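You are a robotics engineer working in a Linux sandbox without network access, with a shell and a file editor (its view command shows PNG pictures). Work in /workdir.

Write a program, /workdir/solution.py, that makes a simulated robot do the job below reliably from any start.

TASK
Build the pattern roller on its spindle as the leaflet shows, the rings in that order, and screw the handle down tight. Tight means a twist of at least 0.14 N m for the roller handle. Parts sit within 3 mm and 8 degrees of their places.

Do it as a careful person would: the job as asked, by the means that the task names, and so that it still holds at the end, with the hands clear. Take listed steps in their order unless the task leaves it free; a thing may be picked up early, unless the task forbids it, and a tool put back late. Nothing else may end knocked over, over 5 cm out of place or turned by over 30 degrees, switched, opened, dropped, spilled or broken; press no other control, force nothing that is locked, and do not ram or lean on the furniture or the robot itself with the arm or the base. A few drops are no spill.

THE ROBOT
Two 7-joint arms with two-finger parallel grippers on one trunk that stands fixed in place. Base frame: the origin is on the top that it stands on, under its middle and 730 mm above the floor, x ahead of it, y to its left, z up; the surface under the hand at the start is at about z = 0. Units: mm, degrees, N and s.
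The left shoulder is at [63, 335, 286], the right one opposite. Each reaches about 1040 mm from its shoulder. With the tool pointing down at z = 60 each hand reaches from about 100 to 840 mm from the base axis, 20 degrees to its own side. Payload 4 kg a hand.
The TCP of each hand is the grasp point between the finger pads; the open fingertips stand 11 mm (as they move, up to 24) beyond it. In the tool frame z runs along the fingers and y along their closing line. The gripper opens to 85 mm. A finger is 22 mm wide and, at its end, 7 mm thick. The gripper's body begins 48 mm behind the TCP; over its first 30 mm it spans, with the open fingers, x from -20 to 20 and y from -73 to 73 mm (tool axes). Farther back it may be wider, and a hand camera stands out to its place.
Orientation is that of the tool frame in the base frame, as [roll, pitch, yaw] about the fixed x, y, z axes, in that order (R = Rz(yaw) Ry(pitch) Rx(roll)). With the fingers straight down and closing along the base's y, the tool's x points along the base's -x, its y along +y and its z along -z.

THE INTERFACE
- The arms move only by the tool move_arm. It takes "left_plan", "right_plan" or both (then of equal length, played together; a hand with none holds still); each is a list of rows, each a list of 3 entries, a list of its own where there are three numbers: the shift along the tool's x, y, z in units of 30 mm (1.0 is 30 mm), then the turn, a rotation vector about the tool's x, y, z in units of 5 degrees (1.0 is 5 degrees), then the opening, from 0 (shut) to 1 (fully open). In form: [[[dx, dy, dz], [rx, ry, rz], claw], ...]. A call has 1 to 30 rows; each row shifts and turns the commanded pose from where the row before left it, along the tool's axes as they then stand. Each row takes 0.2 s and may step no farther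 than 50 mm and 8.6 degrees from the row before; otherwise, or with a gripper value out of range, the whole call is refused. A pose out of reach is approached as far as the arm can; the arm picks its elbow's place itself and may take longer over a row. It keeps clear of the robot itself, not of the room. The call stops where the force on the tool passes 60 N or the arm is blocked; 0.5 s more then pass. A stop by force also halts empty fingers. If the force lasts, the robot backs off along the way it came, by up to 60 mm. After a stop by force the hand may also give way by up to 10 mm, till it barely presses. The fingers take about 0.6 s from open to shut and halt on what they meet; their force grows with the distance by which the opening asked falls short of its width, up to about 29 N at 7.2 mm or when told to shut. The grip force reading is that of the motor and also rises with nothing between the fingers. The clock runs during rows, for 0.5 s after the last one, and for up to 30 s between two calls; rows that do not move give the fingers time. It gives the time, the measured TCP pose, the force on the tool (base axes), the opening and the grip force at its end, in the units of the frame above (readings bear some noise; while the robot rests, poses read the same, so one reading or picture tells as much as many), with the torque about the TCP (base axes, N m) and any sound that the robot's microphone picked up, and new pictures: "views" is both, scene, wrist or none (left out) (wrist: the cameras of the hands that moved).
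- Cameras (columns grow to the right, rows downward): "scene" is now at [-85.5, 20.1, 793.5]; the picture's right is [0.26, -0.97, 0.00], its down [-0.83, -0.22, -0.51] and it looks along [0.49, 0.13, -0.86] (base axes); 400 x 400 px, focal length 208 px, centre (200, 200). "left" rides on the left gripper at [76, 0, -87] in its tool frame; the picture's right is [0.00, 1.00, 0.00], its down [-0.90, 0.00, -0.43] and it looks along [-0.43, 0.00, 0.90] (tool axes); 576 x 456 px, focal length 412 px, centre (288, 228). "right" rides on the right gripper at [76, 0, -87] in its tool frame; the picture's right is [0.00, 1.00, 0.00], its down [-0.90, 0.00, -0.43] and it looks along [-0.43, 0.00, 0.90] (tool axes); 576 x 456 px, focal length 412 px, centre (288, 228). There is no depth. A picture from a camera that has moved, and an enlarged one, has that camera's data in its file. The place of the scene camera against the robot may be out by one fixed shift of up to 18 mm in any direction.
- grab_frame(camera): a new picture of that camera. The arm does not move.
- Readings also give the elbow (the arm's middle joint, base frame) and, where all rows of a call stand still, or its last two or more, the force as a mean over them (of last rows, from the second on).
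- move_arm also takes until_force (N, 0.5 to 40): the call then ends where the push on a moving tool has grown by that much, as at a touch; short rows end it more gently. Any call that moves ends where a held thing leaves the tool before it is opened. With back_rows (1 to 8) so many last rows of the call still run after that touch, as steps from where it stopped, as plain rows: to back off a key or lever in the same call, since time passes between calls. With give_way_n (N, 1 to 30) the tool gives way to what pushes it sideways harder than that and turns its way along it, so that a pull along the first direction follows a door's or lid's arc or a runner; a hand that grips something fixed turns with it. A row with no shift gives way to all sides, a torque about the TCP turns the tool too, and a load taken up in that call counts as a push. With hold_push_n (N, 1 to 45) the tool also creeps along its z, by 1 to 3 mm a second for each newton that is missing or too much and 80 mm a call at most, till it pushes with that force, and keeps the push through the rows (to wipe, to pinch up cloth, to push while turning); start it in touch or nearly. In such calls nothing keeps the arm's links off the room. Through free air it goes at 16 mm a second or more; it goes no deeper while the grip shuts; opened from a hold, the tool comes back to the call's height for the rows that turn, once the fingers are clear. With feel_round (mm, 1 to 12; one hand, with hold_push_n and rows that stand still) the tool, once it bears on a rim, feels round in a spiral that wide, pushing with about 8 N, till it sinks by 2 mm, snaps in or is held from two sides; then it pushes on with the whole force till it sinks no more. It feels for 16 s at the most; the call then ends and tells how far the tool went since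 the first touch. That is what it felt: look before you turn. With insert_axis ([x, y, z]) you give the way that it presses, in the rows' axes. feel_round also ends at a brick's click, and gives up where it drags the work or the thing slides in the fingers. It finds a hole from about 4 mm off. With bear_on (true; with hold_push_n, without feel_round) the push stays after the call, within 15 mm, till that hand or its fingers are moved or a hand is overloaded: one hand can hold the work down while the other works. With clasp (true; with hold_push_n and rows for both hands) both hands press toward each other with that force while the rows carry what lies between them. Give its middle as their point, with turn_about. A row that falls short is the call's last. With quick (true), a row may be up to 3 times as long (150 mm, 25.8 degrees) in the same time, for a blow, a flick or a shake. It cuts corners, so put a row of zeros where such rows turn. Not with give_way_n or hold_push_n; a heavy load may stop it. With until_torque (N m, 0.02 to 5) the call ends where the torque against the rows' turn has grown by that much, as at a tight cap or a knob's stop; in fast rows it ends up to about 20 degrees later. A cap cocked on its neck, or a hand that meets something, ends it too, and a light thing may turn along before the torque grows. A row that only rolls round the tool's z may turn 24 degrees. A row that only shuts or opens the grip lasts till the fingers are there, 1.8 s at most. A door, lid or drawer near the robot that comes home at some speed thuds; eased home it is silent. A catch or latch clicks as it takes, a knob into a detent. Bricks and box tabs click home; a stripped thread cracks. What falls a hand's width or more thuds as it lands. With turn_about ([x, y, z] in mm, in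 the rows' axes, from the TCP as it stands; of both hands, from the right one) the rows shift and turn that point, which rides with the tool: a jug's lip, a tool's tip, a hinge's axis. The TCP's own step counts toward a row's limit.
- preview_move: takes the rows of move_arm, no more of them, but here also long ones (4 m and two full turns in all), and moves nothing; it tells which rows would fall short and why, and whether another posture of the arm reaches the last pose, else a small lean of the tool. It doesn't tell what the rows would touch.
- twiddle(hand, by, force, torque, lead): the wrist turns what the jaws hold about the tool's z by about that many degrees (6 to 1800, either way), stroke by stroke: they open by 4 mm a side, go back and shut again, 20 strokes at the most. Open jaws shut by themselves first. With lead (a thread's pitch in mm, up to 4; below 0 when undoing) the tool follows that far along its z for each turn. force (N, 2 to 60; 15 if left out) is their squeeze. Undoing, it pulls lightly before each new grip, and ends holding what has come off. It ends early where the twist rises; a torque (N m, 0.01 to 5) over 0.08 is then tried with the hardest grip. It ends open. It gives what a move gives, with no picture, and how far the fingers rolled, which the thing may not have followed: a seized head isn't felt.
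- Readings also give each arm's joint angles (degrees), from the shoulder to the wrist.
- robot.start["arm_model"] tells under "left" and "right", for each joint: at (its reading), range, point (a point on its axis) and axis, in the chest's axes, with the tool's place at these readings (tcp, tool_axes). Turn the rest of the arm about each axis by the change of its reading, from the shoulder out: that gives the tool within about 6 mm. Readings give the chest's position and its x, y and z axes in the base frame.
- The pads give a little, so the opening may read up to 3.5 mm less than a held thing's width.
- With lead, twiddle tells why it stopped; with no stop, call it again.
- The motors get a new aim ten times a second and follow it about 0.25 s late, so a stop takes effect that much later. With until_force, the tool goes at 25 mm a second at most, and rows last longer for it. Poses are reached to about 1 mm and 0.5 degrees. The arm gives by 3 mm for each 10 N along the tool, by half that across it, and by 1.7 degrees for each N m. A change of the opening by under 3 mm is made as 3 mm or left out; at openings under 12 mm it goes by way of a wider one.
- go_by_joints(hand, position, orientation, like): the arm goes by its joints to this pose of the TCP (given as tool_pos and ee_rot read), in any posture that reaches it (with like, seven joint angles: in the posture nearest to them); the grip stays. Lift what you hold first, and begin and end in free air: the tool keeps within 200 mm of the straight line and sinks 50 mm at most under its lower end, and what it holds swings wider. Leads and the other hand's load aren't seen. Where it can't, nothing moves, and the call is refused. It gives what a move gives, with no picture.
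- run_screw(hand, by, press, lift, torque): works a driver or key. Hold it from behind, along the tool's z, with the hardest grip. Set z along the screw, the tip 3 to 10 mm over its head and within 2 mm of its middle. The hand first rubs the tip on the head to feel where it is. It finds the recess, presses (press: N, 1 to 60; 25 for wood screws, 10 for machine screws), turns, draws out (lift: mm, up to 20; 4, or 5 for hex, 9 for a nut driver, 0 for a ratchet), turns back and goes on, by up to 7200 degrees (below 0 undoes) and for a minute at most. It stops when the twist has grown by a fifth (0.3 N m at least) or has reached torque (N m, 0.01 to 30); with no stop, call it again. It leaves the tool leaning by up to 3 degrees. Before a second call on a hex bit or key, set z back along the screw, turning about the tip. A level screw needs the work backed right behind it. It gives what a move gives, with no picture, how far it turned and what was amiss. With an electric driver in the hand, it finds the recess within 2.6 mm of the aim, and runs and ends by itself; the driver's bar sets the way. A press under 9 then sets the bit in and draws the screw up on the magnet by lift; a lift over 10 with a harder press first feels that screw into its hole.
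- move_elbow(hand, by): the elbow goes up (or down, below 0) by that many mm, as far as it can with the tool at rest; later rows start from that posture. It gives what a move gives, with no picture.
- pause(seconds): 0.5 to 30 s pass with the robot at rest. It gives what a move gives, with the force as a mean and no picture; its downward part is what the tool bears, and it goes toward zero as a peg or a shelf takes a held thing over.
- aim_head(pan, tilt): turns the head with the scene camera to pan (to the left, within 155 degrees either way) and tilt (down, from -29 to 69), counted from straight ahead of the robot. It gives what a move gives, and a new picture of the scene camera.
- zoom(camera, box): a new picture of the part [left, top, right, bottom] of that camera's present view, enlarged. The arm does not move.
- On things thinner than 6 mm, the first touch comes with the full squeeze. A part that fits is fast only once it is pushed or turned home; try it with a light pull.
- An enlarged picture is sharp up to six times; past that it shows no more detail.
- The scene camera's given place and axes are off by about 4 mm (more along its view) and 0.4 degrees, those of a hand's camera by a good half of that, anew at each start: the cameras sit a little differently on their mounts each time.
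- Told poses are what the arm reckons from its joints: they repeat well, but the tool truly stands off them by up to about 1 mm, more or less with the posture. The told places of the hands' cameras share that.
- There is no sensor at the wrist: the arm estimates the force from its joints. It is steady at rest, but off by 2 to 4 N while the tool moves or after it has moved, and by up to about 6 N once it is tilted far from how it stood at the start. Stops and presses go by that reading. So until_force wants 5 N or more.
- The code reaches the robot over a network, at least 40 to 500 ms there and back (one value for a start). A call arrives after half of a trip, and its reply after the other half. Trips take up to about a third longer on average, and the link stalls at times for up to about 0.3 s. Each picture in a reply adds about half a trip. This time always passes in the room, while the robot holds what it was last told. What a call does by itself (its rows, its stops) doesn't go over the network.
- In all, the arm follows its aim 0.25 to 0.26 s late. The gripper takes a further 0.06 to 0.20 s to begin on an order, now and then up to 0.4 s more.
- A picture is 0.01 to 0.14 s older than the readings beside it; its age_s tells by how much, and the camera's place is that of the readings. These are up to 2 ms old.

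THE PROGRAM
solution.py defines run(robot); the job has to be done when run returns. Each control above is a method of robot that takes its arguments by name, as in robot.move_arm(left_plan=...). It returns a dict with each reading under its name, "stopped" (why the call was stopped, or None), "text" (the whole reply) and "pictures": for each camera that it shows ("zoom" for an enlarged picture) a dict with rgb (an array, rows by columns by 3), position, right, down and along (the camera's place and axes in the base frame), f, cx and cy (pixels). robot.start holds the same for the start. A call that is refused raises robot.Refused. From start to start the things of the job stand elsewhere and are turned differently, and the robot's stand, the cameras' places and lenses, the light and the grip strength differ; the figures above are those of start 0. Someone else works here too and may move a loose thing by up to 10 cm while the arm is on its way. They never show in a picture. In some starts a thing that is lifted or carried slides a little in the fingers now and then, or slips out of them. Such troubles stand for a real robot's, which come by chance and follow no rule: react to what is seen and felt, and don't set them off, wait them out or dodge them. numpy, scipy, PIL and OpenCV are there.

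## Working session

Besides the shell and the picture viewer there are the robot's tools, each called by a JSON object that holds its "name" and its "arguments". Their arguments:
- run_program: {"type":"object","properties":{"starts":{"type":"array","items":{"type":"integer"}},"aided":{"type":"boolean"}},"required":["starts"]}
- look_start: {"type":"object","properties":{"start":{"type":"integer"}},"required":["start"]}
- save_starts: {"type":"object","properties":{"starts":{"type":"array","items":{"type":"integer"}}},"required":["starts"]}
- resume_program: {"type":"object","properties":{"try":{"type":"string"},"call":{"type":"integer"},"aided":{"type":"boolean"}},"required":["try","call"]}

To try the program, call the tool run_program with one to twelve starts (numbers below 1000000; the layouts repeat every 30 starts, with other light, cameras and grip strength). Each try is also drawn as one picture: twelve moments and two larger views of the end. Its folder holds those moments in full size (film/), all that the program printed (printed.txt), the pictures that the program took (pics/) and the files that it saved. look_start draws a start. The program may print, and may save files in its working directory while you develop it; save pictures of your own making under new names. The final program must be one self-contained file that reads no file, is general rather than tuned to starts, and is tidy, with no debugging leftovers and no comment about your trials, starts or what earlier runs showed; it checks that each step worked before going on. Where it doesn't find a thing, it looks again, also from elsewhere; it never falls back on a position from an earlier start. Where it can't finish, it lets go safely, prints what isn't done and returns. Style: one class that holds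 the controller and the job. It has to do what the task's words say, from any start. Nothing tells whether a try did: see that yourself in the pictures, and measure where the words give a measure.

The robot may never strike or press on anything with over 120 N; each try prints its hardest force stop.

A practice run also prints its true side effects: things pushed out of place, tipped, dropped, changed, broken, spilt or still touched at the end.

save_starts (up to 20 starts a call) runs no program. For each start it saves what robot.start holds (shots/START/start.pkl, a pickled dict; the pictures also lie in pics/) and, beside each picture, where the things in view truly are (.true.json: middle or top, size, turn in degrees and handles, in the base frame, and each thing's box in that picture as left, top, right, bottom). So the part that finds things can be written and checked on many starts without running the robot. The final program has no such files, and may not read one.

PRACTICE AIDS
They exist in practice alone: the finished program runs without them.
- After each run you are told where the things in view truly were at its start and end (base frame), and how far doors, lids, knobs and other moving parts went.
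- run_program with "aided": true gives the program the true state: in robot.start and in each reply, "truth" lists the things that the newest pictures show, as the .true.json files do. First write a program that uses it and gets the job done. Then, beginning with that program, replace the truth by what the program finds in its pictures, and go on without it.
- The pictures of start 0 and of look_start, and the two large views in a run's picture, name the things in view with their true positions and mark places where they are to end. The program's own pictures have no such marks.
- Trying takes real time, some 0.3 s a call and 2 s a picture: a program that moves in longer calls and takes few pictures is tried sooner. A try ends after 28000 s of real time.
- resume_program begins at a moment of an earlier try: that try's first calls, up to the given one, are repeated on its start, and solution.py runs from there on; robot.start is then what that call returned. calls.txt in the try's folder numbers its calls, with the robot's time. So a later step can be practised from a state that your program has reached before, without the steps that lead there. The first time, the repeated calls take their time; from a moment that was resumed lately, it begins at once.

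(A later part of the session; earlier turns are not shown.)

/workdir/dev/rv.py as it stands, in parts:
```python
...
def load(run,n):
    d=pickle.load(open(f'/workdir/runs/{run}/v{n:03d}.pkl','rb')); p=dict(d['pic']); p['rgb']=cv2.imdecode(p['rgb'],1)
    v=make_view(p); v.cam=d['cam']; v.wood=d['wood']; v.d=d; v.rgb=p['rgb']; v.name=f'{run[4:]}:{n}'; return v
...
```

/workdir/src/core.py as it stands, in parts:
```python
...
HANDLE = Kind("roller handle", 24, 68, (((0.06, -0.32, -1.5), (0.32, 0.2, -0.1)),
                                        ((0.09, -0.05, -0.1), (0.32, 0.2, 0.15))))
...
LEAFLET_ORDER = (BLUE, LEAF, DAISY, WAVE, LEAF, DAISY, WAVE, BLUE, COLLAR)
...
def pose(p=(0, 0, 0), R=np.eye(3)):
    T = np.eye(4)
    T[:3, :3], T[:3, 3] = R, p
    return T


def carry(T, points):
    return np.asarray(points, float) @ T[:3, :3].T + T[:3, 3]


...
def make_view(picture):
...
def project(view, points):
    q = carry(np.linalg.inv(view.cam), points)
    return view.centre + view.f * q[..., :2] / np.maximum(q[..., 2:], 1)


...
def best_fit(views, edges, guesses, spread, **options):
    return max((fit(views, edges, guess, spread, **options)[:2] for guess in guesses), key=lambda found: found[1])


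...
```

{"name": "run_program", "arguments": {"starts": [1032,1033,1034,1035,1036,1037,1038,1039,1040,1041,1042,1043]}}

```text
start 1032: the program ran to its end; ended at 800 s after 468 calls; force stops 0; side effects: none; picture: runs/027_start1032/film.png
truly, at the start (base frame, mm): blue guide ring middle [198.0, -232.0, 15.0], turned -5.0 degrees; leaf pattern ring middle [241.0, 184.0, 20.0], turned -1.0 degrees; daisy pattern ring middle [321.0, -252.0, 17.0], turned -45.0 degrees; wave pattern ring middle [424.0, 78.0, 20.0], turned -138.0 degrees; leaf pattern ring middle [424.0, -43.0, 20.0], turned 107.0 degrees; daisy pattern ring middle [250.0, 68.0, 20.0], turned 7.0 degrees; wave pattern ring middle [326.0, -147.0, 20.0], turned 38.0 degrees; blue guide ring middle [347.0, 274.0, 5.0], turned 71.0 degrees; brass collar middle [268.0, -11.0, 17.0], turned 163.0 degrees; roller handle middle [425.0, 18.0, 24.0], turned 113.0 degrees; roller spindle middle [343.0, -25.0, 121.0], turned -90.0 degrees; pattern roller ware board middle [343.0, -25.0, 34.0], turned -90.0 degrees; green guide ring middle [433.0, 155.0, 17.0], turned -90.0 degrees; pattern roller leaflet middle [604.0, 242.0, 133.0], turned -91.0 degrees; green guide ring middle [433.0, -205.0, 17.0], turned -90.0 degrees
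truly, at the end (base frame, mm): blue guide ring middle [340.0, -26.0, 96.0], turned 0.0 degrees; leaf pattern ring middle [340.0, -26.0, 153.0], turned -1.0 degrees; daisy pattern ring middle [340.0, -27.0, 168.0], turned 88.0 degrees; leaf pattern ring middle [340.0, -26.0, 108.0], turned 92.0 degrees; daisy pattern ring middle [340.0, -26.0, 123.0], turned 89.0 degrees; wave pattern ring middle [340.0, -26.0, 138.0], turned 89.0 degrees; blue guide ring middle [340.0, -27.0, 196.0], turned -92.0 degrees; brass collar middle [341.0, -27.0, 206.0], turned 170.0 degrees; roller handle middle [340.0, -26.0, 245.0], turned -67.0 degrees; black tray middle [238.0, -775.0, 15.0], turned -90.0 degrees
The roller is built and its handle is tight.

start 1033: the program ran to its end; ended at 870 s after 457 calls; force stops 0; side effects: none; picture: runs/027_start1033/film.png
truly, at the start (base frame, mm): blue guide ring middle [340.0, -153.0, 17.0], turned -166.0 degrees; leaf pattern ring middle [257.0, 179.0, 20.0], turned 151.0 degrees; daisy pattern ring middle [210.0, -78.0, 20.0], turned 123.0 degrees; wave pattern ring middle [227.0, 84.0, 20.0], turned -136.0 degrees; leaf pattern ring middle [403.0, -35.0, 20.0], turned -93.0 degrees; daisy pattern ring middle [314.0, 93.0, 20.0], turned -109.0 degrees; wave pattern ring middle [446.0, 124.0, 20.0], turned 158.0 degrees; blue guide ring middle [332.0, 312.0, 5.0], turned 52.0 degrees; brass collar middle [275.0, 7.0, 17.0], turned 163.0 degrees; roller handle middle [470.0, -31.0, 24.0], turned 134.0 degrees; roller spindle middle [343.0, 25.0, 121.0], turned -90.0 degrees; green guide ring middle [433.0, -155.0, 17.0], turned -90.0 degrees; pattern roller ware board middle [343.0, 25.0, 34.0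], turned -90.0 degrees; green guide ring middle [433.0, 205.0, 17.0], turned -90.0 degrees
truly, at the end (base frame, mm): blue guide ring middle [343.0, 25.0, 96.0], turned -1.0 degrees; leaf pattern ring middle [343.0, 25.0, 153.0], turned 89.0 degrees; daisy pattern ring middle [343.0, 25.0, 168.0], turned 1.0 degrees; wave pattern ring middle [343.0, 25.0, 138.0], turned 89.0 degrees; leaf pattern ring middle [343.0, 25.0, 108.0], turned -1.0 degrees; daisy pattern ring middle [343.0, 25.0, 123.0], turned 179.0 degrees; wave pattern ring middle [343.0, 25.0, 183.0], turned 88.0 degrees; blue guide ring middle [344.0, 25.0, 196.0], turned -94.0 degrees; brass collar middle [344.0, 25.0, 206.0], turned 178.0 degrees; roller handle middle [343.0, 25.0, 245.0], turned -74.0 degrees; black tray middle [238.0, -725.0, 15.0], turned -90.0 degrees
daisy pattern ring: the right arm stopped: stopped in row 2 (right hand): the held thing left the tool; the commanded pose is now the measured one
The roller is built and its handle is tight.

start 1034: the program ran to its end; ended at 747 s after 462 calls; force stops 0; side effects: none; picture: runs/027_start1034/film.png
truly, at the start (base frame, mm): blue guide ring middle [458.0, 42.0, 17.0], turned 163.0 degrees; leaf pattern ring middle [240.0, 203.0, 20.0], turned -76.0 degrees; daisy pattern ring middle [215.0, -194.0, 20.0], turned -76.0 degrees; wave pattern ring middle [264.0, 58.0, 20.0], turned 147.0 degrees; leaf pattern ring middle [320.0, -147.0, 20.0], turned 81.0 degrees; daisy pattern ring middle [343.0, 122.0, 20.0], turned -90.0 degrees; wave pattern ring middle [449.0, -87.0, 20.0], turned 11.0 degrees; blue guide ring middle [371.0, 317.0, 5.0], turned 166.0 degrees; brass collar middle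 [492.0, 124.0, 13.0], turned 154.0 degrees; roller handle middle [260.0, -125.0, 24.0], turned -173.0 degrees; roller spindle middle [343.0, 25.0, 121.0], turned -90.0 degrees; pattern roller ware board middle [343.0, 25.0, 34.0], turned -90.0 degrees; green guide ring middle [433.0, 205.0, 17.0], turned -90.0 degrees; green guide ring middle [433.0, -155.0, 17.0], turned -90.0 degrees; pattern roller leaflet middle [628.0, 295.0, 133.0], turned -90.0 degrees
truly, at the end (base frame, mm): blue guide ring middle [343.0, 25.0, 96.0], turned -179.0 degrees; leaf pattern ring middle [344.0, 25.0, 153.0], turned 178.0 degrees; daisy pattern ring middle [343.0, 25.0, 168.0], turned -92.0 degrees; wave pattern ring middle [343.0, 25.0, 138.0], turned 89.0 degrees; leaf pattern ring middle [343.0, 25.0, 108.0], turned -179.0 degrees; daisy pattern ring middle [343.0, 25.0, 123.0], turned -90.0 degrees; wave pattern ring middle [343.0, 25.0, 183.0], turned 88.0 degrees; blue guide ring middle [344.0, 25.0, 196.0], turned 88.0 degrees; brass collar middle [344.0, 25.0, 206.0], turned 154.0 degrees; roller handle middle [344.0, 25.0, 245.0], turned -75.0 degrees; black tray middle [238.0, -725.0, 15.0], turned -90.0 degrees
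daisy pattern ring: the right arm stopped: stopped in row 2 (right hand): the held thing left the tool; the commanded pose is now the measured one
setting the handle on: the left arm stopped: stopped in row 1 (left hand): the held thing left the tool; the commanded pose is now the measured one
The roller is built and its handle is tight.

start 1035: the program ran to its end; ended at 740 s after 465 calls; force stops 0; side effects: none; picture: runs/027_start1035/film.png
truly, at the start (base frame, mm): blue guide ring middle [239.0, -143.0, 17.0], turned 77.0 degrees; leaf pattern ring middle [243.0, 231.0, 20.0], turned -126.0 degrees; daisy pattern ring middle [199.0, -41.0, 18.0], turned -82.0 degrees; wave pattern ring middle [221.0, 149.0, 20.0], turned -142.0 degrees; leaf pattern ring middle [443.0, 20.0, 20.0], turned 133.0 degrees; daisy pattern ring middle [395.0, 122.0, 20.0], turned -110.0 degrees; wave pattern ring middle [353.0, -93.0, 20.0], turned -107.0 degrees; blue guide ring middle [343.0, 205.0, 17.0], turned -90.0 degrees; brass collar middle [482.0, 132.0, 17.0], turned -35.0 degrees; roller handle middle [221.0, 21.0, 24.0], turned 161.0 degrees; roller spindle middle [343.0, 25.0, 121.0], turned -90.0 degrees; green guide ring middle [433.0, 205.0, 17.0], turned -90.0 degrees; pattern roller leaflet middle [625.0, 314.0, 133.0], turned -91.0 degrees; pattern roller ware board middle [343.0, 25.0, 34.0], turned -90.0 degrees; green guide ring middle [433.0, -155.0, 17.0], turned -90.0 degrees
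truly, at the end (base frame, mm): blue guide ring middle [343.0, 25.0, 196.0], turned 176.0 degrees; leaf pattern ring middle [343.0, 25.0, 153.0], turned 178.0 degrees; daisy pattern ring middle [343.0, 25.0, 168.0], turned -92.0 degrees; wave pattern ring middle [343.0, 25.0, 183.0], turned 87.0 degrees; leaf pattern ring middle [343.0, 25.0, 108.0], turned 89.0 degrees; daisy pattern ring middle [343.0, 25.0, 123.0], turned 179.0 degrees; wave pattern ring middle [343.0, 25.0, 138.0], turned -91.0 degrees; blue guide ring middle [343.0, 25.0, 96.0], turned 177.0 degrees; brass collar middle [343.0, 25.0, 206.0], turned -71.0 degrees; roller handle middle [343.0, 25.0, 245.0], turned -84.0 degrees; black tray middle [238.0, -725.0, 15.0], turned -90.0 degrees
The roller is built and its handle is tight.

start 1036: the program ran to its end; ended at 888 s after 467 calls; force stops 0; side effects: none; picture: runs/027_start1036/film.png
truly, at the start (base frame, mm): blue guide ring middle [166.0, -96.0, 17.0], turned -90.0 degrees; leaf pattern ring middle [395.0, 50.0, 20.0], turned 40.0 degrees; daisy pattern ring middle [143.0, 154.0, 16.0], turned 128.0 degrees; wave pattern ring middle [216.0, 56.0, 20.0], turned 124.0 degrees; leaf pattern ring middle [383.0, 173.0, 20.0], turned -87.0 degrees; daisy pattern ring middle [244.0, 226.0, 20.0], turned -37.0 degrees; wave pattern ring middle [308.0, -136.0, 20.0], turned 78.0 degrees; blue guide ring middle [390.0, 354.0, 5.0], turned 92.0 degrees; brass collar middle [160.0, 286.0, 17.0], turned -126.0 degrees; roller handle middle [399.0, 118.0, 24.0], turned -162.0 degrees; roller spindle middle [293.0, 75.0, 121.0], turned -90.0 degrees; green guide ring middle [383.0, -105.0, 17.0], turned -90.0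 degrees; pattern roller ware board middle [293.0, 75.0, 34.0], turned -90.0 degrees; green guide ring middle [383.0, 255.0, 17.0], turned -90.0 degrees
truly, at the end (base frame, mm): blue guide ring middle [293.0, 75.0, 96.0], turned 0.0 degrees; leaf pattern ring middle [293.0, 75.0, 108.0], turned 0.0 degrees; daisy pattern ring middle [293.0, 75.0, 168.0], turned -1.0 degrees; wave pattern ring middle [293.0, 75.0, 138.0], turned -1.0 degrees; leaf pattern ring middle [293.0, 75.0, 153.0], turned -91.0 degrees; daisy pattern ring middle [293.0, 75.0, 123.0], turned -90.0 degrees; wave pattern ring middle [293.0, 75.0, 183.0], turned 179.0 degrees; blue guide ring middle [293.0, 75.0, 196.0], turned -2.0 degrees; brass collar middle [293.0, 75.0, 206.0], turned -137.0 degrees; roller handle middle [293.0, 75.0, 245.0], turned -58.0 degrees; black tray middle [188.0, -675.0, 15.0], turned -90.0 degrees; blue peg stamp middle [338.0, -715.0, 31.0], turned -90.0 degrees; stout former middle [378.0, -603.0, 21.0], turned -90.0 degrees; slim former middle [378.0, -646.0, 15.0], turned -90.0 degrees; green peg stamp middle [393.0, -715.0, 31.0], turned -90.0 degrees
brass collar: it found no way there; nothing moved
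The roller is built and its handle is tight.

start 1037: the program ran to its end; ended at 807 s after 496 calls; force stops 0; side effects: none; picture: runs/027_start1037/film.png
truly, at the start (base frame, mm): blue guide ring middle [218.0, -69.0, 17.0], turned -117.0 degrees; leaf pattern ring middle [478.0, 86.0, 20.0], turned -128.0 degrees; daisy pattern ring middle [285.0, 48.0, 20.0], turned -5.0 degrees; wave pattern ring middle [258.0, 331.0, 20.0], turned 131.0 degrees; leaf pattern ring middle [204.0, 149.0, 20.0], turned -147.0 degrees; daisy pattern ring middle [279.0, 225.0, 20.0], turned 24.0 degrees; wave pattern ring middle [358.0, -89.0, 20.0], turned -126.0 degrees; blue guide ring middle [343.0, 305.0, 17.0], turned -90.0 degrees; brass collar middle [407.0, 192.0, 17.0], turned -44.0 degrees; roller handle middle [480.0, 204.0, 24.0], turned -14.0 degrees; roller spindle middle [343.0, 125.0, 121.0], turned -90.0 degrees; green guide ring middle [433.0, 305.0, 17.0], turned -90.0 degrees; pattern roller ware board middle [343.0, 125.0, 34.0], turned -90.0 degrees; green guide ring middle [433.0, -55.0, 17.0], turned -90.0 degrees; pattern roller leaflet middle [628.0, 395.0, 133.0], turned -90.0 degrees
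truly, at the end (base frame, mm): blue guide ring middle [342.0, 125.0, 196.0], turned -1.0 degrees; leaf pattern ring middle [342.0, 125.0, 153.0], turned 180.0 degrees; daisy pattern ring middle [343.0, 125.0, 123.0], turned -90.0 degrees; wave pattern ring middle [342.0, 125.0, 183.0], turned 89.0 degrees; leaf pattern ring middle [343.0, 125.0, 108.0], turned -180.0 degrees; daisy pattern ring middle [342.0, 125.0, 168.0], turned -1.0 degrees; wave pattern ring middle [343.0, 125.0, 138.0], turned 0.0 degrees; blue guide ring middle [343.0, 125.0, 96.0], turned -88.0 degrees; brass collar middle [342.0, 125.0, 206.0], turned -123.0 degrees; roller handle middle [343.0, 125.0, 245.0], turned -79.0 degrees; black tray middle [238.0, -625.0, 15.0], turned -90.0 degrees; blue peg stamp middle [388.0, -665.0, 31.0], turned -90.0 degrees; red peg stamp middle [388.0, -720.0, 31.0], turned -90.0 degrees
blue guide ring: the left arm stopped: stopped (left hand): the held thing left the tool; the commanded pose is now the measured one
The roller is built and its handle is tight.

start 1038: the program ran to its end; ended at 807 s after 504 calls; force stops 0; side effects: none; picture: runs/027_start1038/film.png
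truly, at the start (base frame, mm): blue guide ring middle [272.0, -124.0, 17.0], turned 152.0 degrees; leaf pattern ring middle [141.0, 110.0, 15.0], turned 1.0 degrees; daisy pattern ring middle [221.0, 32.0, 20.0], turned 26.0 degrees; wave pattern ring middle [200.0, 200.0, 20.0], turned 170.0 degrees; leaf pattern ring middle [314.0, -44.0, 20.0], turned 77.0 degrees; daisy pattern ring middle [322.0, 161.0, 20.0], turned 151.0 degrees; wave pattern ring middle [419.0, -23.0, 20.0], turned 92.0 degrees; blue guide ring middle [278.0, 394.0, 5.0], turned 120.0 degrees; brass collar middle [421.0, 126.0, 17.0], turned -49.0 degrees; roller handle middle [157.0, 51.0, 24.0], turned -158.0 degrees; roller spindle middle [293.0, 75.0, 121.0], turned -90.0 degrees; green guide ring middle [383.0, -105.0, 17.0], turned -90.0 degrees; green guide ring middle [383.0, 255.0, 17.0], turned -90.0 degrees; pattern roller ware board middle [293.0, 75.0, 34.0], turned -90.0 degrees; pattern roller leaflet middle [570.0, 366.0, 133.0], turned -91.0 degrees
truly, at the end (base frame, mm): blue guide ring middle [293.0, 75.0, 96.0], turned -87.0 degrees; leaf pattern ring middle [293.0, 75.0, 153.0], turned -89.0 degrees; daisy pattern ring middle [293.0, 75.0, 123.0], turned -89.0 degrees; wave pattern ring middle [293.0, 75.0, 138.0], turned 91.0 degrees; leaf pattern ring middle [293.0, 75.0, 108.0], turned -179.0 degrees; daisy pattern ring middle [293.0, 75.0, 168.0], turned 91.0 degrees; wave pattern ring middle [293.0, 75.0, 183.0], turned -179.0 degrees; blue guide ring middle [293.0, 75.0, 196.0], turned 0.0 degrees; brass collar middle [293.0, 74.0, 206.0], turned -125.0 degrees; roller handle middle [293.0, 75.0, 245.0], turned -40.0 degrees; black tray middle [188.0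, -675.0, 15.0], turned -90.0 degrees; blue peg stamp middle [338.0, -715.0, 31.0], turned -90.0 degrees; stout former middle [378.0, -603.0, 21.0], turned -90.0 degrees; slim former middle [378.0, -646.0, 15.0], turned -90.0 degrees; green peg stamp middle [393.0, -715.0, 31.0], turned -90.0 degrees
daisy pattern ring: it has been moved
The roller is built and its handle is tight.

start 1039: the program ran to its end; ended at 855 s after 503 calls; force stops 0; side effects: none; picture: runs/027_start1039/film.png
truly, at the start (base frame, mm): blue guide ring middle [222.0, 110.0, 17.0], turned 169.0 degrees; leaf pattern ring middle [218.0, 315.0, 20.0], turned 33.0 degrees; daisy pattern ring middle [435.0, 131.0, 20.0], turned -134.0 degrees; wave pattern ring middle [217.0, 224.0, 20.0], turned -55.0 degrees; leaf pattern ring middle [197.0, 2.0, 17.0], turned -134.0 degrees; daisy pattern ring middle [319.0, 253.0, 20.0], turned -169.0 degrees; wave pattern ring middle [292.0, -75.0, 20.0], turned 60.0 degrees; blue guide ring middle [386.0, 420.0, 5.0], turned -134.0 degrees; brass collar middle [478.0, 28.0, 17.0], turned -38.0 degrees; roller handle middle [420.0, 55.0, 24.0], turned 13.0 degrees; roller spindle middle [343.0, 125.0, 121.0], turned -90.0 degrees; green guide ring middle [433.0, -55.0, 17.0], turned -90.0 degrees; pattern roller ware board middle [343.0, 125.0, 34.0], turned -90.0 degrees; green guide ring middle [433.0, 305.0, 17.0], turned -90.0 degrees
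truly, at the end (base frame, mm): blue guide ring middle [343.0, 125.0, 96.0], turned 92.0 degrees; leaf pattern ring middle [343.0, 125.0, 153.0], turned 1.0 degrees; daisy pattern ring middle [343.0, 125.0, 123.0], turned -180.0 degrees; wave pattern ring middle [343.0, 125.0, 138.0], turned -179.0 degrees; leaf pattern ring middle [343.0, 125.0, 108.0], turned 91.0 degrees; daisy pattern ring middle [343.0, 125.0, 168.0], turned 90.0 degrees; wave pattern ring middle [343.0, 125.0, 183.0], turned -179.0 degrees; blue guide ring middle [343.0, 125.0, 196.0], turned 93.0 degrees; brass collar middle [343.0, 125.0, 206.0], turned -28.0 degrees; roller handle middle [343.0, 125.0, 245.0], turned -41.0 degrees; black tray middle [238.0, -625.0, 15.0], turned -90.0 degrees; blue peg stamp middle [388.0, -665.0, 31.0], turned -90.0 degrees; red peg stamp middle [388.0, -720.0, 31.0], turned -90.0 degrees
The roller is built and its handle is tight.

start 1040: the program ran to its end; ended at 761 s after 454 calls; force stops 0; side effects: none; picture: runs/027_start1040/film.png
truly, at the start (base frame, mm): blue guide ring middle [179.0, -289.0, 17.0], turned 87.0 degrees; leaf pattern ring middle [174.0, -194.0, 20.0], turned 111.0 degrees; daisy pattern ring middle [144.0, -109.0, 16.0], turned 137.0 degrees; wave pattern ring middle [225.0, 17.0, 20.0], turned 37.0 degrees; leaf pattern ring middle [221.0, -78.0, 20.0], turned 60.0 degrees; daisy pattern ring middle [367.0, -65.0, 20.0], turned 48.0 degrees; wave pattern ring middle [320.0, -177.0, 20.0], turned -92.0 degrees; blue guide ring middle [305.0, 74.0, 17.0], turned -79.0 degrees; brass collar middle [439.0, -156.0, 14.0], turned -90.0 degrees; roller handle middle [155.0, -36.0, 24.0], turned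 180.0 degrees; roller spindle middle [293.0, -75.0, 121.0], turned -90.0 degrees; pattern roller ware board middle [293.0, -75.0, 34.0], turned -90.0 degrees; green guide ring middle [383.0, 105.0, 17.0], turned -90.0 degrees; green guide ring middle [383.0, -255.0, 17.0], turned -90.0 degrees; stout former middle [378.0, -753.0, 21.0], turned -90.0 degrees; pattern roller leaflet middle [559.0, 217.0, 133.0], turned -93.0 degrees
truly, at the end (base frame, mm): blue guide ring middle [293.0, -75.0, 196.0], turned 90.0 degrees; leaf pattern ring middle [293.0, -75.0, 153.0], turned -180.0 degrees; daisy pattern ring middle [293.0, -75.0, 168.0], turned 180.0 degrees; wave pattern ring middle [293.0, -75.0, 183.0], turned -180.0 degrees; leaf pattern ring middle [293.0, -75.0, 108.0], turned -89.0 degrees; daisy pattern ring middle [293.0, -75.0, 123.0], turned 89.0 degrees; wave pattern ring middle [293.0, -75.0, 138.0], turned 0.0 degrees; blue guide ring middle [293.0, -75.0, 96.0], turned -89.0 degrees; brass collar middle [293.0, -76.0, 206.0], turned -60.0 degrees; roller handle middle [293.0, -75.0, 245.0], turned 165.0 degrees
The roller is built and its handle is tight.

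start 1041: the program ran to its end; ended at 960 s after 475 calls; force stops 0; side effects: none; picture: runs/027_start1041/film.png
truly, at the start (base frame, mm): blue guide ring middle [216.0, -88.0, 17.0], turned -126.0 degrees; leaf pattern ring middle [195.0, 39.0, 16.0], turned 40.0 degrees; daisy pattern ring middle [240.0, 128.0, 20.0], turned -120.0 degrees; wave pattern ring middle [193.0, 267.0, 16.0], turned -32.0 degrees; leaf pattern ring middle [438.0, 150.0, 20.0], turned 176.0 degrees; daisy pattern ring middle [431.0, 223.0, 20.0], turned -142.0 degrees; wave pattern ring middle [307.0, -59.0, 20.0], turned 93.0 degrees; blue guide ring middle [343.0, 305.0, 17.0], turned -90.0 degrees; brass collar middle [375.0, 34.0, 17.0], turned 95.0 degrees; roller handle middle [308.0, 67.0, 24.0], turned -19.0 degrees; roller spindle middle [343.0, 125.0, 121.0], turned -90.0 degrees; pattern roller ware board middle [343.0, 125.0, 34.0], turned -90.0 degrees; green guide ring middle [433.0, -55.0, 17.0], turned -90.0 degrees; green guide ring middle [433.0, 305.0, 17.0], turned -90.0 degrees
truly, at the end (base frame, mm): blue guide ring middle [343.0, 125.0, 196.0], turned -3.0 degrees; leaf pattern ring middle [343.0, 124.0, 153.0], turned -3.0 degrees; daisy pattern ring middle [342.0, 125.0, 123.0], turned -1.0 degrees; wave pattern ring middle [342.0, 124.0, 183.0], turned -92.0 degrees; leaf pattern ring middle [342.0, 124.0, 108.0], turned 179.0 degrees; daisy pattern ring middle [343.0, 124.0, 168.0], turned 88.0 degrees; wave pattern ring middle [342.0, 125.0, 138.0], turned 178.0 degrees; blue guide ring middle [343.0, 125.0, 96.0], turned 179.0 degrees; brass collar middle [343.0, 125.0, 206.0], turned 107.0 degrees; roller handle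 middle [343.0, 124.0, 245.0], turned -162.0 degrees; black tray middle [238.0, -625.0, 15.0], turned -90.0 degrees; blue peg stamp middle [388.0, -665.0, 31.0], turned -90.0 degrees; red peg stamp middle [388.0, -720.0, 31.0], turned -90.0 degrees
The roller is built and its handle is tight.

start 1042: the program ran to its end; ended at 1006 s after 518 calls; force stops 0; side effects: none; picture: runs/027_start1042/film.png
truly, at the start (base frame, mm): blue guide ring middle [224.0, -150.0, 15.0], turned 116.0 degrees; leaf pattern ring middle [199.0, 305.0, 15.0], turned -97.0 degrees; daisy pattern ring middle [197.0, -63.0, 17.0], turned -49.0 degrees; wave pattern ring middle [248.0, 76.0, 20.0], turned -153.0 degrees; leaf pattern ring middle [472.0, 105.0, 20.0], turned -77.0 degrees; daisy pattern ring middle [329.0, -18.0, 20.0], turned -54.0 degrees; wave pattern ring middle [348.0, -154.0, 16.0], turned -108.0 degrees; blue guide ring middle [391.0, 333.0, 5.0], turned -174.0 degrees; brass collar middle [285.0, 164.0, 17.0], turned 158.0 degrees; roller handle middle [423.0, 9.0, 24.0], turned -56.0 degrees; roller spindle middle [343.0, 75.0, 121.0], turned -90.0 degrees; green guide ring middle [433.0, 255.0, 17.0], turned -90.0 degrees; pattern roller ware board middle [343.0, 75.0, 34.0], turned -90.0 degrees; pattern roller leaflet middle [621.0, 333.0, 133.0], turned -92.0 degrees; green guide ring middle [433.0, -105.0, 17.0], turned -90.0 degrees
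truly, at the end (base frame, mm): blue guide ring middle [343.0, 75.0, 196.0], turned -1.0 degrees; leaf pattern ring middle [343.0, 75.0, 153.0], turned -88.0 degrees; wave pattern ring middle [343.0, 75.0, 138.0], turned -1.0 degrees; leaf pattern ring middle [343.0, 75.0, 108.0], turned -90.0 degrees; daisy pattern ring middle [343.0, 75.0, 123.0], turned 0.0 degrees; wave pattern ring middle [343.0, 75.0, 183.0], turned -1.0 degrees; blue guide ring middle [343.0, 75.0, 96.0], turned 90.0 degrees; brass collar middle [343.0, 74.0, 206.0], turned 76.0 degrees; roller handle middle [343.0, 75.0, 245.0], turned -177.0 degrees; black tray middle [238.0, -675.0, 15.0], turned -90.0 degrees; blue peg stamp middle [388.0, -715.0, 31.0], turned -90.0 degrees
blue guide ring: the right arm stopped: stopped (right hand): the held thing left the tool; the commanded pose is now the measured one
The roller is built and its handle is tight.

start 1043: the program ran to its end; ended at 827 s after 478 calls; force stops 0; side effects: none; picture: runs/027_start1043/film.png
truly, at the start (base frame, mm): blue guide ring middle [210.0, -154.0, 14.0], turned 175.0 degrees; leaf pattern ring middle [168.0, 299.0, 18.0], turned -148.0 degrees; daisy pattern ring middle [383.0, 77.0, 20.0], turned 166.0 degrees; wave pattern ring middle [154.0, -5.0, 20.0], turned -13.0 degrees; leaf pattern ring middle [221.0, 111.0, 20.0], turned 31.0 degrees; daisy pattern ring middle [419.0, -29.0, 20.0], turned 65.0 degrees; wave pattern ring middle [293.0, -105.0, 20.0], turned -90.0 degrees; blue guide ring middle [297.0, 280.0, 17.0], turned 82.0 degrees; brass collar middle [313.0, -29.0, 17.0], turned -40.0 degrees; roller handle middle [147.0, 85.0, 23.0], turned 180.0 degrees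; roller spindle middle [293.0, 75.0, 121.0], turned -90.0 degrees; green guide ring middle [383.0, -105.0, 17.0], turned -90.0 degrees; pattern roller ware board middle [293.0, 75.0, 34.0], turned -90.0 degrees; pattern roller leaflet middle [558.0, 269.0, 133.0], turned -87.0 degrees; green guide ring middle [383.0, 255.0, 17.0], turned -90.0 degrees
truly, at the end (base frame, mm): blue guide ring middle [292.0, 77.0, 196.0], turned -94.0 degrees; leaf pattern ring middle [292.0, 77.0, 153.0], turned 88.0 degrees; daisy pattern ring middle [292.0, 77.0, 123.0], turned 89.0 degrees; wave pattern ring middle [292.0, 77.0, 138.0], turned 87.0 degrees; leaf pattern ring middle [292.0, 77.0, 108.0], turned 179.0 degrees; daisy pattern ring middle [292.0, 77.0, 168.0], turned 88.0 degrees; wave pattern ring middle [292.0, 77.0, 183.0], turned -93.0 degrees; blue guide ring middle [293.0, 77.0, 96.0], turned -2.0 degrees; brass collar middle [293.0, 77.0, 206.0], turned -35.0 degrees; roller handle middle [292.0, 77.0, 245.0], turned -172.0 degrees; black tray middle [188.0, -675.0, 15.0], turned -90.0 degrees; blue peg stamp middle [338.0, -715.0, 31.0], turned -90.0 degrees; stout former middle [378.0, -603.0, 21.0], turned -90.0 degrees; red peg stamp middle [338.0, -770.0, 31.0], turned -90.0 degrees; slim former middle [378.0, -646.0, 15.0], turned -90.0 degrees; green peg stamp middle [393.0, -715.0, 31.0], turned -90.0 degrees
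leaf pattern ring: it found no way there; nothing moved
The roller is built and its handle is tight.
```

View /workdir/runs/027_start1032/film.png

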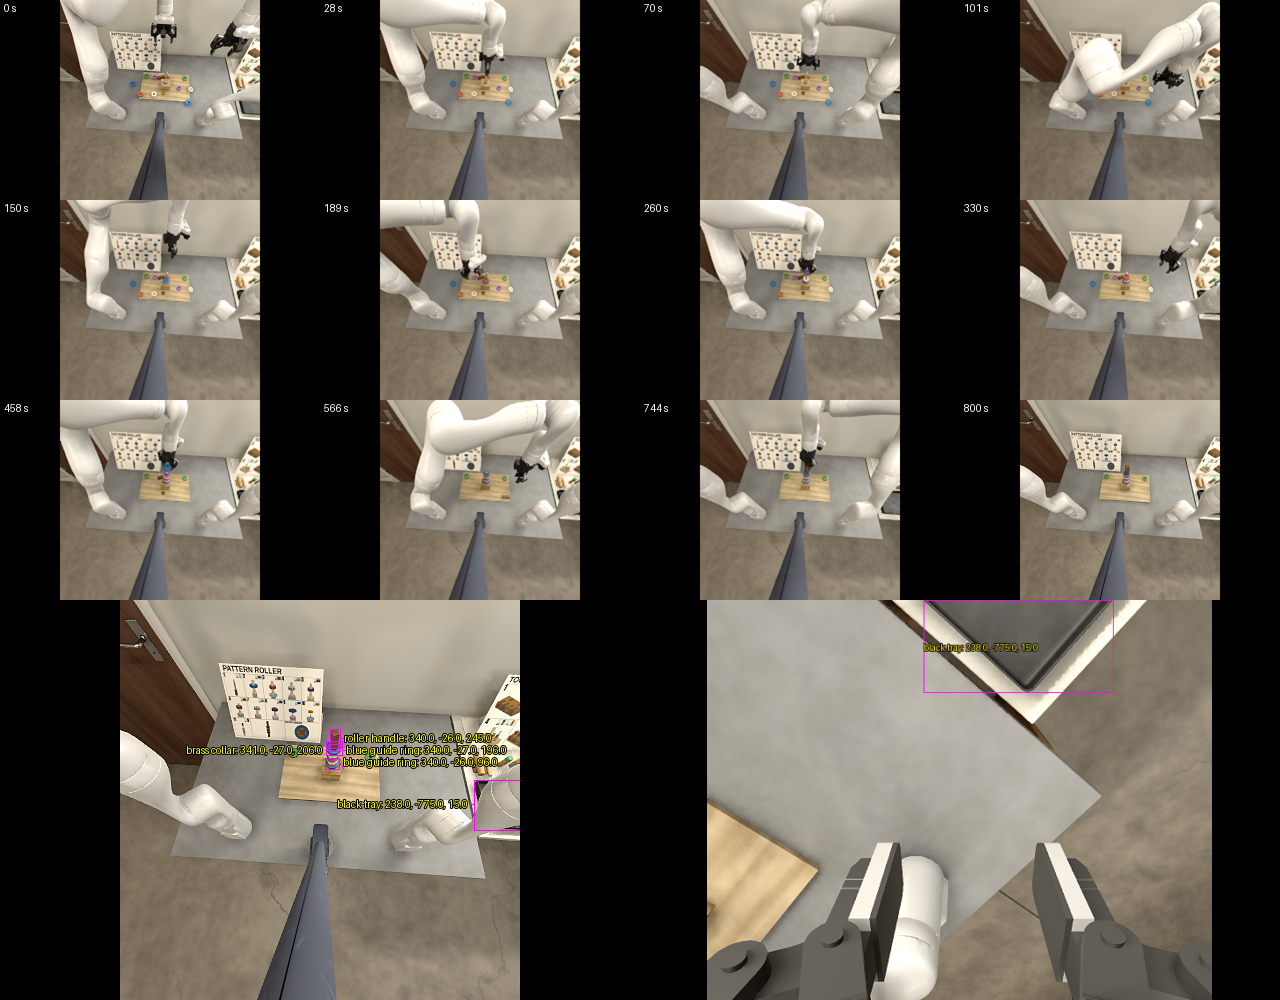

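View /workdir/runs/027_start1042/film.png

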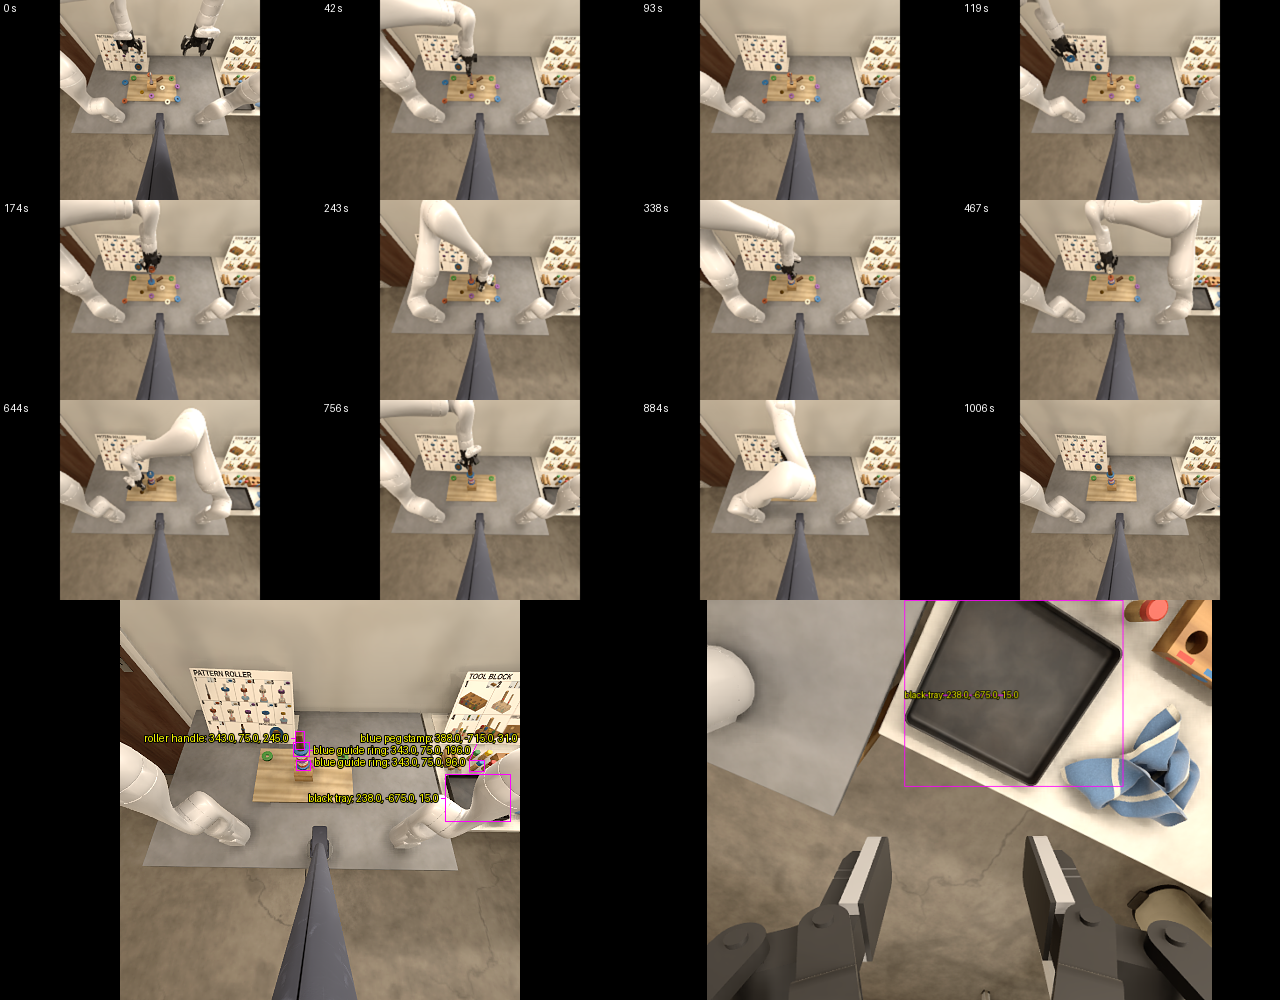

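```bash
cd /workdir; cat dev/c5.py; ls runs/027_start1032 runs/027_start1032/film; ls runs/027_start1032/pics | wc -l; ls runs/027_start1032/pics | head -8
```

```text
import sys,glob,pickle,numpy as np
for r in sorted(glob.glob(f'/workdir/runs/{sys.argv[1]}*')):
    last=None; out=[]
    for f in sorted(glob.glob(r+'/v*.pkl')):
        d=pickle.load(open(f,'rb')); tr=d['truth'] or []
        c=[t for t in tr if 'blue' in t['name'] and abs(t['centre'][2]-96)<2]+[t for t in tr if 'spindle' in t['name']]
        if not c: continue
        k=np.array(c[0]['centre'][:2])
        if last is None or abs(k-last).max()>1.5: out.append(f"{f[-7:-4]}{d['tag'][:6]}{k}"); last=k
    print(r[-7:],*out)
runs/027_start1032:
calls.txt
film
film.png
pics
printed.txt
solution.py

runs/027_start1032/film:
00_0s.png
01_28s.png
02_70s.png
03_101s.png
04_150s.png
05_189s.png
06_260s.png
07_330s.png
08_458s.png
09_566s.png
10_744s.png
11_800s.png
186
000_left.json
000_left.png
000_right.json
000_right.png
000_scene.json
000_scene.png
004_left.json
004_left.png
```

```bash
cd /workdir && python3 - <<'EOF'
import cv2,glob,numpy as np
ims=[]
for s in range(1032,1044):
    f=sorted(glob.glob(f'runs/027_start{s}/pics/*zoom*.png'))[-2]
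    im=cv2.resize(cv2.imread(f),(320,254)); cv2.putText(im,str(s),(4,18),0,.6,(0,255,255),2); ims.append(im)
cv2.imwrite('pics/tmp.png',np.vstack([np.hstack(ims[i:i+4]) for i in (0,4,8)]))
EOF
cd dev; python3 c5.py 023 | cut -c1-220; python3 c5.py 024 | cut -c1-220
```

```text
tart100 005calibr[343. -25.]
tart105 005calibr[343.  25.]
tart106 005calibr[293.  75.]
tart107 005calibr[343. 125.]
start90 005calibr[343.  75.]
start91 005calibr[343. -25.]
start92 005calibr[343. 125.]
start93 005calibr[343. -75.]
start95 005calibr[343.  25.]
start96 005calibr[343.  25.]
start98 005calibr[343. -25.]
start99 005calibr[293.  25.]
tart102 005calibr[343. -25.]
tart108 005calibr[293.  75.] 097draw[289.  75.]
tart109 005calibr[343. 125.]
tart114 005calibr[343.  25.]
tart115 005calibr[343.  25.] 125track_[343.  27.]
tart116 005calibr[343. 125.]
tart117 005calibr[293.  75.]
tart118 005calibr[293.  75.]
tart119 005calibr[293.  75.]
tart137 005calibr[343. 125.]
start94 005calibr[343.  25.]
start97 005calibr[343.  25.]
```

View /workdir/pics/tmp.png

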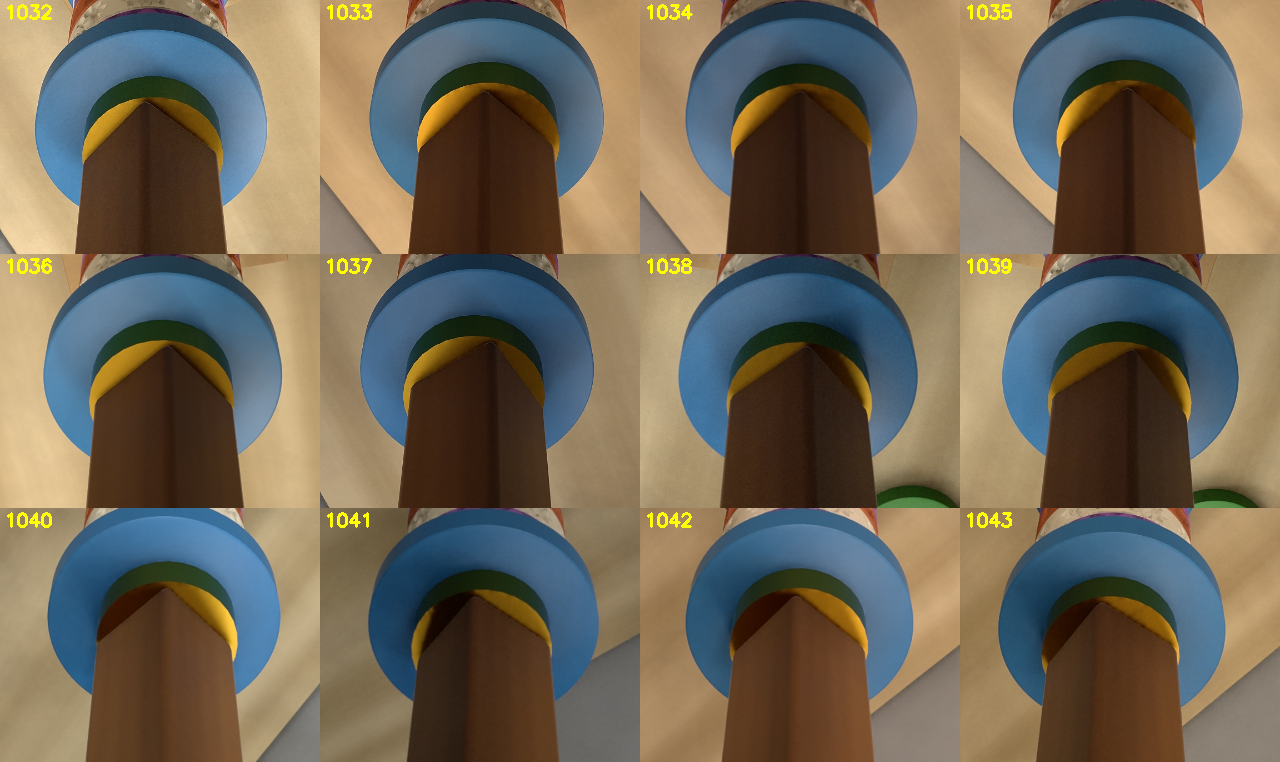

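```bash
cd /workdir && cat > dev/cr.py <<'EOF'
import sys,glob,json,cv2,numpy as np
sys.path.insert(0,'/workdir/src')
from core import *
run=sys.argv[1]; x,y=map(float,sys.argv[2:4])
sp=pose((x,y,0))
calls={int(l.split()[0]):l.split()[1] for l in open(run+'/calls.txt') if l.split()[0].isdigit()}
for f in sorted(glob.glob(run+'/pics/*zoom*.png')):
    j=json.load(open(f[:-4]+'.json')); j['rgb']=cv2.imread(f)[:,:,::-1]
    v=make_view(j)
    u=project(v,carry(sp,[205*Z]))[0]
    if not np.all(abs(u-v.size/2)<v.size/4): continue
    if np.linalg.norm(v.cam[:2,3]-sp[:2,3])>200: continue
    best=None
    for n in range(11):
        st=(*LEAFLET_ORDER,HANDLE)[:n]
        T,s=best_fit([v],partial(stack_edges,st),[sp@pose((a,b,0)) for a,b in product((-4,0,4),repeat=2)],(2,2,.02,.02,.02,1.5),reach=2.5)
        if best is None or s>best[1]: best=T,s,n
    n=int(f.split('/')[-1][:3])
    if best[1]>.4: print(n,calls.get(n),'stack',best[2],'%.2f'%best[1],(best[0][:2,3]-sp[:2,3]).round(1),'cam',(v.cam[:3,3]-sp[:3,3]).round())
EOF
cat runs/027_start1032/pics/$(ls runs/027_start1032/pics | grep zoom | grep json | head -1); timeout 550 python3 dev/cr.py runs/027_start1032 343 -25
```

```text
{"position": [364.9, -25.5, 397.2], "right": [-0.0013, -1.0, 0.0023], "down": [-0.9007, 0.0022, 0.4343], "along": [-0.4343, -0.0015, -0.9007], "f": 1386.9, "cx": 290.9, "cy": 766.7, "age_s": 0.081}11 27.7 stack 0 0.59 [-0.9 -0.4] cam [ 22.  -0. 397.]
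15 35.9 stack 0 0.50 [-0.1 -0.8] cam [ -1. -76. 338.]
19 48.9 stack 0 0.49 [ 0.3 -0.4] cam [ 76.   0. 337.]
23 60.3 stack 0 0.52 [0.2 0.1] cam [ -0.  75. 338.]
30 75.4 stack 0 0.47 [ 2. -3.] cam [ 21.   0. 397.]
38 95.8 stack 0 0.43 [-1.  -2.5] cam [ 78.  -2. 336.]
42 105.4 stack 0 0.43 [ 3.6 -1.1] cam [  2.  74. 336.]
68 136.1 stack 0 0.51 [-0.4 -0.8] cam [ 65.  22. 383.]
83 166.1 stack 1 0.47 [ 0.6 -0.3] cam [145. -18. 398.]
105 196.7 stack 1 0.52 [-0.5  0.4] cam [ 44. -53. 388.]
121 214.9 stack 2 0.50 [ 0.8 -0.9] cam [  69. -129.  398.]
143 244.3 stack 1 0.63 [0.4 0.2] cam [-19. -34. 391.]
160 266.9 stack 3 0.46 [-0.9 -0.6] cam [ -90. -114.  398.]
179 300.8 stack 3 0.57 [-0.3  0.1] cam [  7. -40. 390.]
193 320.8 stack 4 0.56 [ 0.8 -0.7] cam [130. -66. 397.]
216 357.3 stack 4 0.52 [3.3 1.5] cam [-12.  37. 390.]
228 372.0 stack 5 0.49 [ 4.6 -1.2] cam [-54. 135. 397.]
249 410.1 stack 5 0.60 [ 0.7 -2.9] cam [ 38.   1. 392.]
267 433.8 stack 6 0.49 [ 1.5 -3.9] cam [ 98. 109. 397.]
288 461.9 stack 6 0.54 [-0.  -0.1] cam [ 24. -31. 391.]
301 480.1 stack 7 0.56 [ 0.3 -1.5] cam [   2. -147.  398.]
322 507.6 stack 7 0.59 [-0.3 -0. ] cam [ 27. -30. 390.]
339 535.6 stack 9 0.56 [ 1.  -0.9] cam [126. -73. 397.]
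359 569.4 stack 10 0.58 [ 0.7 -0.8] cam [-68.  11. 386.]
367 585.4 stack 9 0.50 [-0.7 -0.7] cam [-146.   -0.  397.]
413 675.3 stack 10 0.43 [ 1.7 -1. ] cam [ 57.  44. 484.]
425 706.4 stack 9 0.50 [1.7 3.2] cam [-36.  22. 438.]
436 730.4 stack 10 0.47 [ 1.5 -4.7] cam [115. -91. 436.]
516 None stack 10 0.47 [2.2 0.2] cam [ 65. 131. 436.]
```

```bash
cd /workdir && grep -n -B16 -A3 -E "\[9[78]\]" runs/024_start108/log.txt | cut -c1-200 | head -50
```

```text
(no output)
```

```bash
cd /workdir && python3 - <<'EOF'
import pickle,glob
for f in sorted(glob.glob('runs/024_start108/v*.pkl'))[88:102]:
    d=pickle.load(open(f,'rb')); tr=d['truth'] or []
    print(f[-8:-4],d['tag'],[(t['name'][:6],t['centre']) for t in tr if 'spindle' in t['name'] or ('blue' in t['name'] and abs(t['centre'][2]-96)<2)])
EOF
grep -n -E "####|\[(9[0-9]|10[0-2])\]" runs/024_start108/log.txt | cut -c1-150 | tail -22; sed -n '405,520p' runs/027_start1032/calls.txt | awk '{printf "%s:%s:%s ", $1,$2,substr($4,1,2)}'
```

```text
v092 draw [('blue g', [293.0, 75.0, 96.0]), ('roller', [293.0, 75.0, 121.0])]
v093 draw [('blue g', [293.0, 75.0, 96.0]), ('roller', [293.0, 75.0, 121.0])]
v094 locate 0.75 [('blue g', [293.0, 75.0, 96.0]), ('roller', [293.0, 75.0, 121.0])]
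v095 locate 0.75 [('blue g', [293.0, 75.0, 96.0]), ('roller', [293.0, 75.0, 121.0])]
v096 grasp 0.73 [('blue g', [293.0, 75.0, 96.0]), ('roller', [293.0, 75.0, 121.0])]
v097 draw [('blue g', [289.0, 75.0, 96.0]), ('roller', [289.0, 75.0, 121.0])]
v098 draw [('blue g', [289.0, 75.0, 96.0])]
v099 draw [('blue g', [289.0, 75.0, 96.0])]
v100 draw [('blue g', [289.0, 75.0, 96.0]), ('roller', [289.0, 75.0, 121.0])]
v101 locate 0.71 [('blue g', [289.0, 75.0, 96.0]), ('roller', [289.0, 75.0, 121.0])]
v102 locate 0.71 [('blue g', [289.0, 75.0, 96.0]), ('roller', [289.0, 75.0, 121.0])]
v103 grasp 0.73 [('blue g', [289.0, 75.0, 96.0]), ('roller', [289.0, 75.0, 121.0])]
v104 in_hand 0.80 [('blue g', [289.0, 75.0, 96.0]), ('roller', [289.0, 75.0, 121.0])]
v106 in_hand 0.78 [('blue g', [289.0, 75.0, 96.0]), ('roller', [289.0, 75.0, 121.0])]
1:   0.0 #### step 0 finding the spindle call 0
16:  81.9 #### step 1 blue guide ring call 31
38: 135.9 #### step 2 leaf pattern ring call 60
60: 189.8 #### step 3 daisy pattern ring call 91
82: 253.3 #### step 4 wave pattern ring call 127
125: 374.2 #### step 5 leaf pattern ring call 192
147: 434.4 #### step 6 daisy pattern ring call 225
169: 484.9 #### step 7 wave pattern ring call 255
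191: 548.5 #### step 8 blue guide ring call 290
213: 613.8 #### step 9 brass collar call 325
231: 655.8 #### step 10 setting the handle on call 349
245: 721.7   fit in_hand [90] 0.78 [324.71  62.4  313.62] lean 0.4 truth roller d=[-0.29 -0.6   0.62] tilt 0 yaw -21.0
250: 727.6   fit track_spindle [91] 0.71 [292.97  74.56   0.01] lean 0.0 
259: 767.0   fit grasp [96] 0.73 [ 462.25  141.41   12.84 -120.35   88.57   -0.56] shift [-0.48  0.44  0.18] 
292: 909.6 #### step 11 tightening the handle call 464
344:1122.8 #### step 12 seeing the handle seated call 555
348:1127.9 #### step 13 clearing the hands call 558
405:658.8:mo 406:659.8:mo 407:661.1:mo 408:667.7:mo 409:669.1:mo 410:672.4:mo 411:673.4:mo 412:674.4:mo 413:675.3:mo 414:676.3:mo 415:677.3:mo 416:678.6:mo 417:687.7:mo 418:689.8:mo 419:693.1:mo 420:694.0:mo 421:695.4:mo 422:700.8:mo 423:702.2:mo 424:705.4:mo 425:706.4:mo 426:707.4:mo 427:708.3:mo 428:709.3:mo 429:710.3:mo 430:711.9:mo 431:718.4:mo 432:719.8:mo 433:723.1:mo 434:724.0:mo 435:725.4:mo 436:730.4:mo 437:731.6:mo 438:735.0:mo 439:736.0:mo 440:737.4:mo 441:744.3:mo 442:746.4:mo 443:749.6:mo 444:750.6:mo 445:752.0:mo 446:757.7:mo 447:759.9:mo 448:763.3:mo 449:764.3:mo 450:765.3:mo 451:766.7:mo 452:771.6:mo 453:773.0:mo 454:776.3:mo 455:777.2:mo 456:778.6:mo 457:779.7:mo 458:780.9:mo 459:782.1:mo 460:783.3:mo 461:784.4:mo 462:785.6:mo 463:786.6:mo 464:787.8:mo 465:792.9:go 466:792.9:zo 467:793.5:zo 468:799.8:go 
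```

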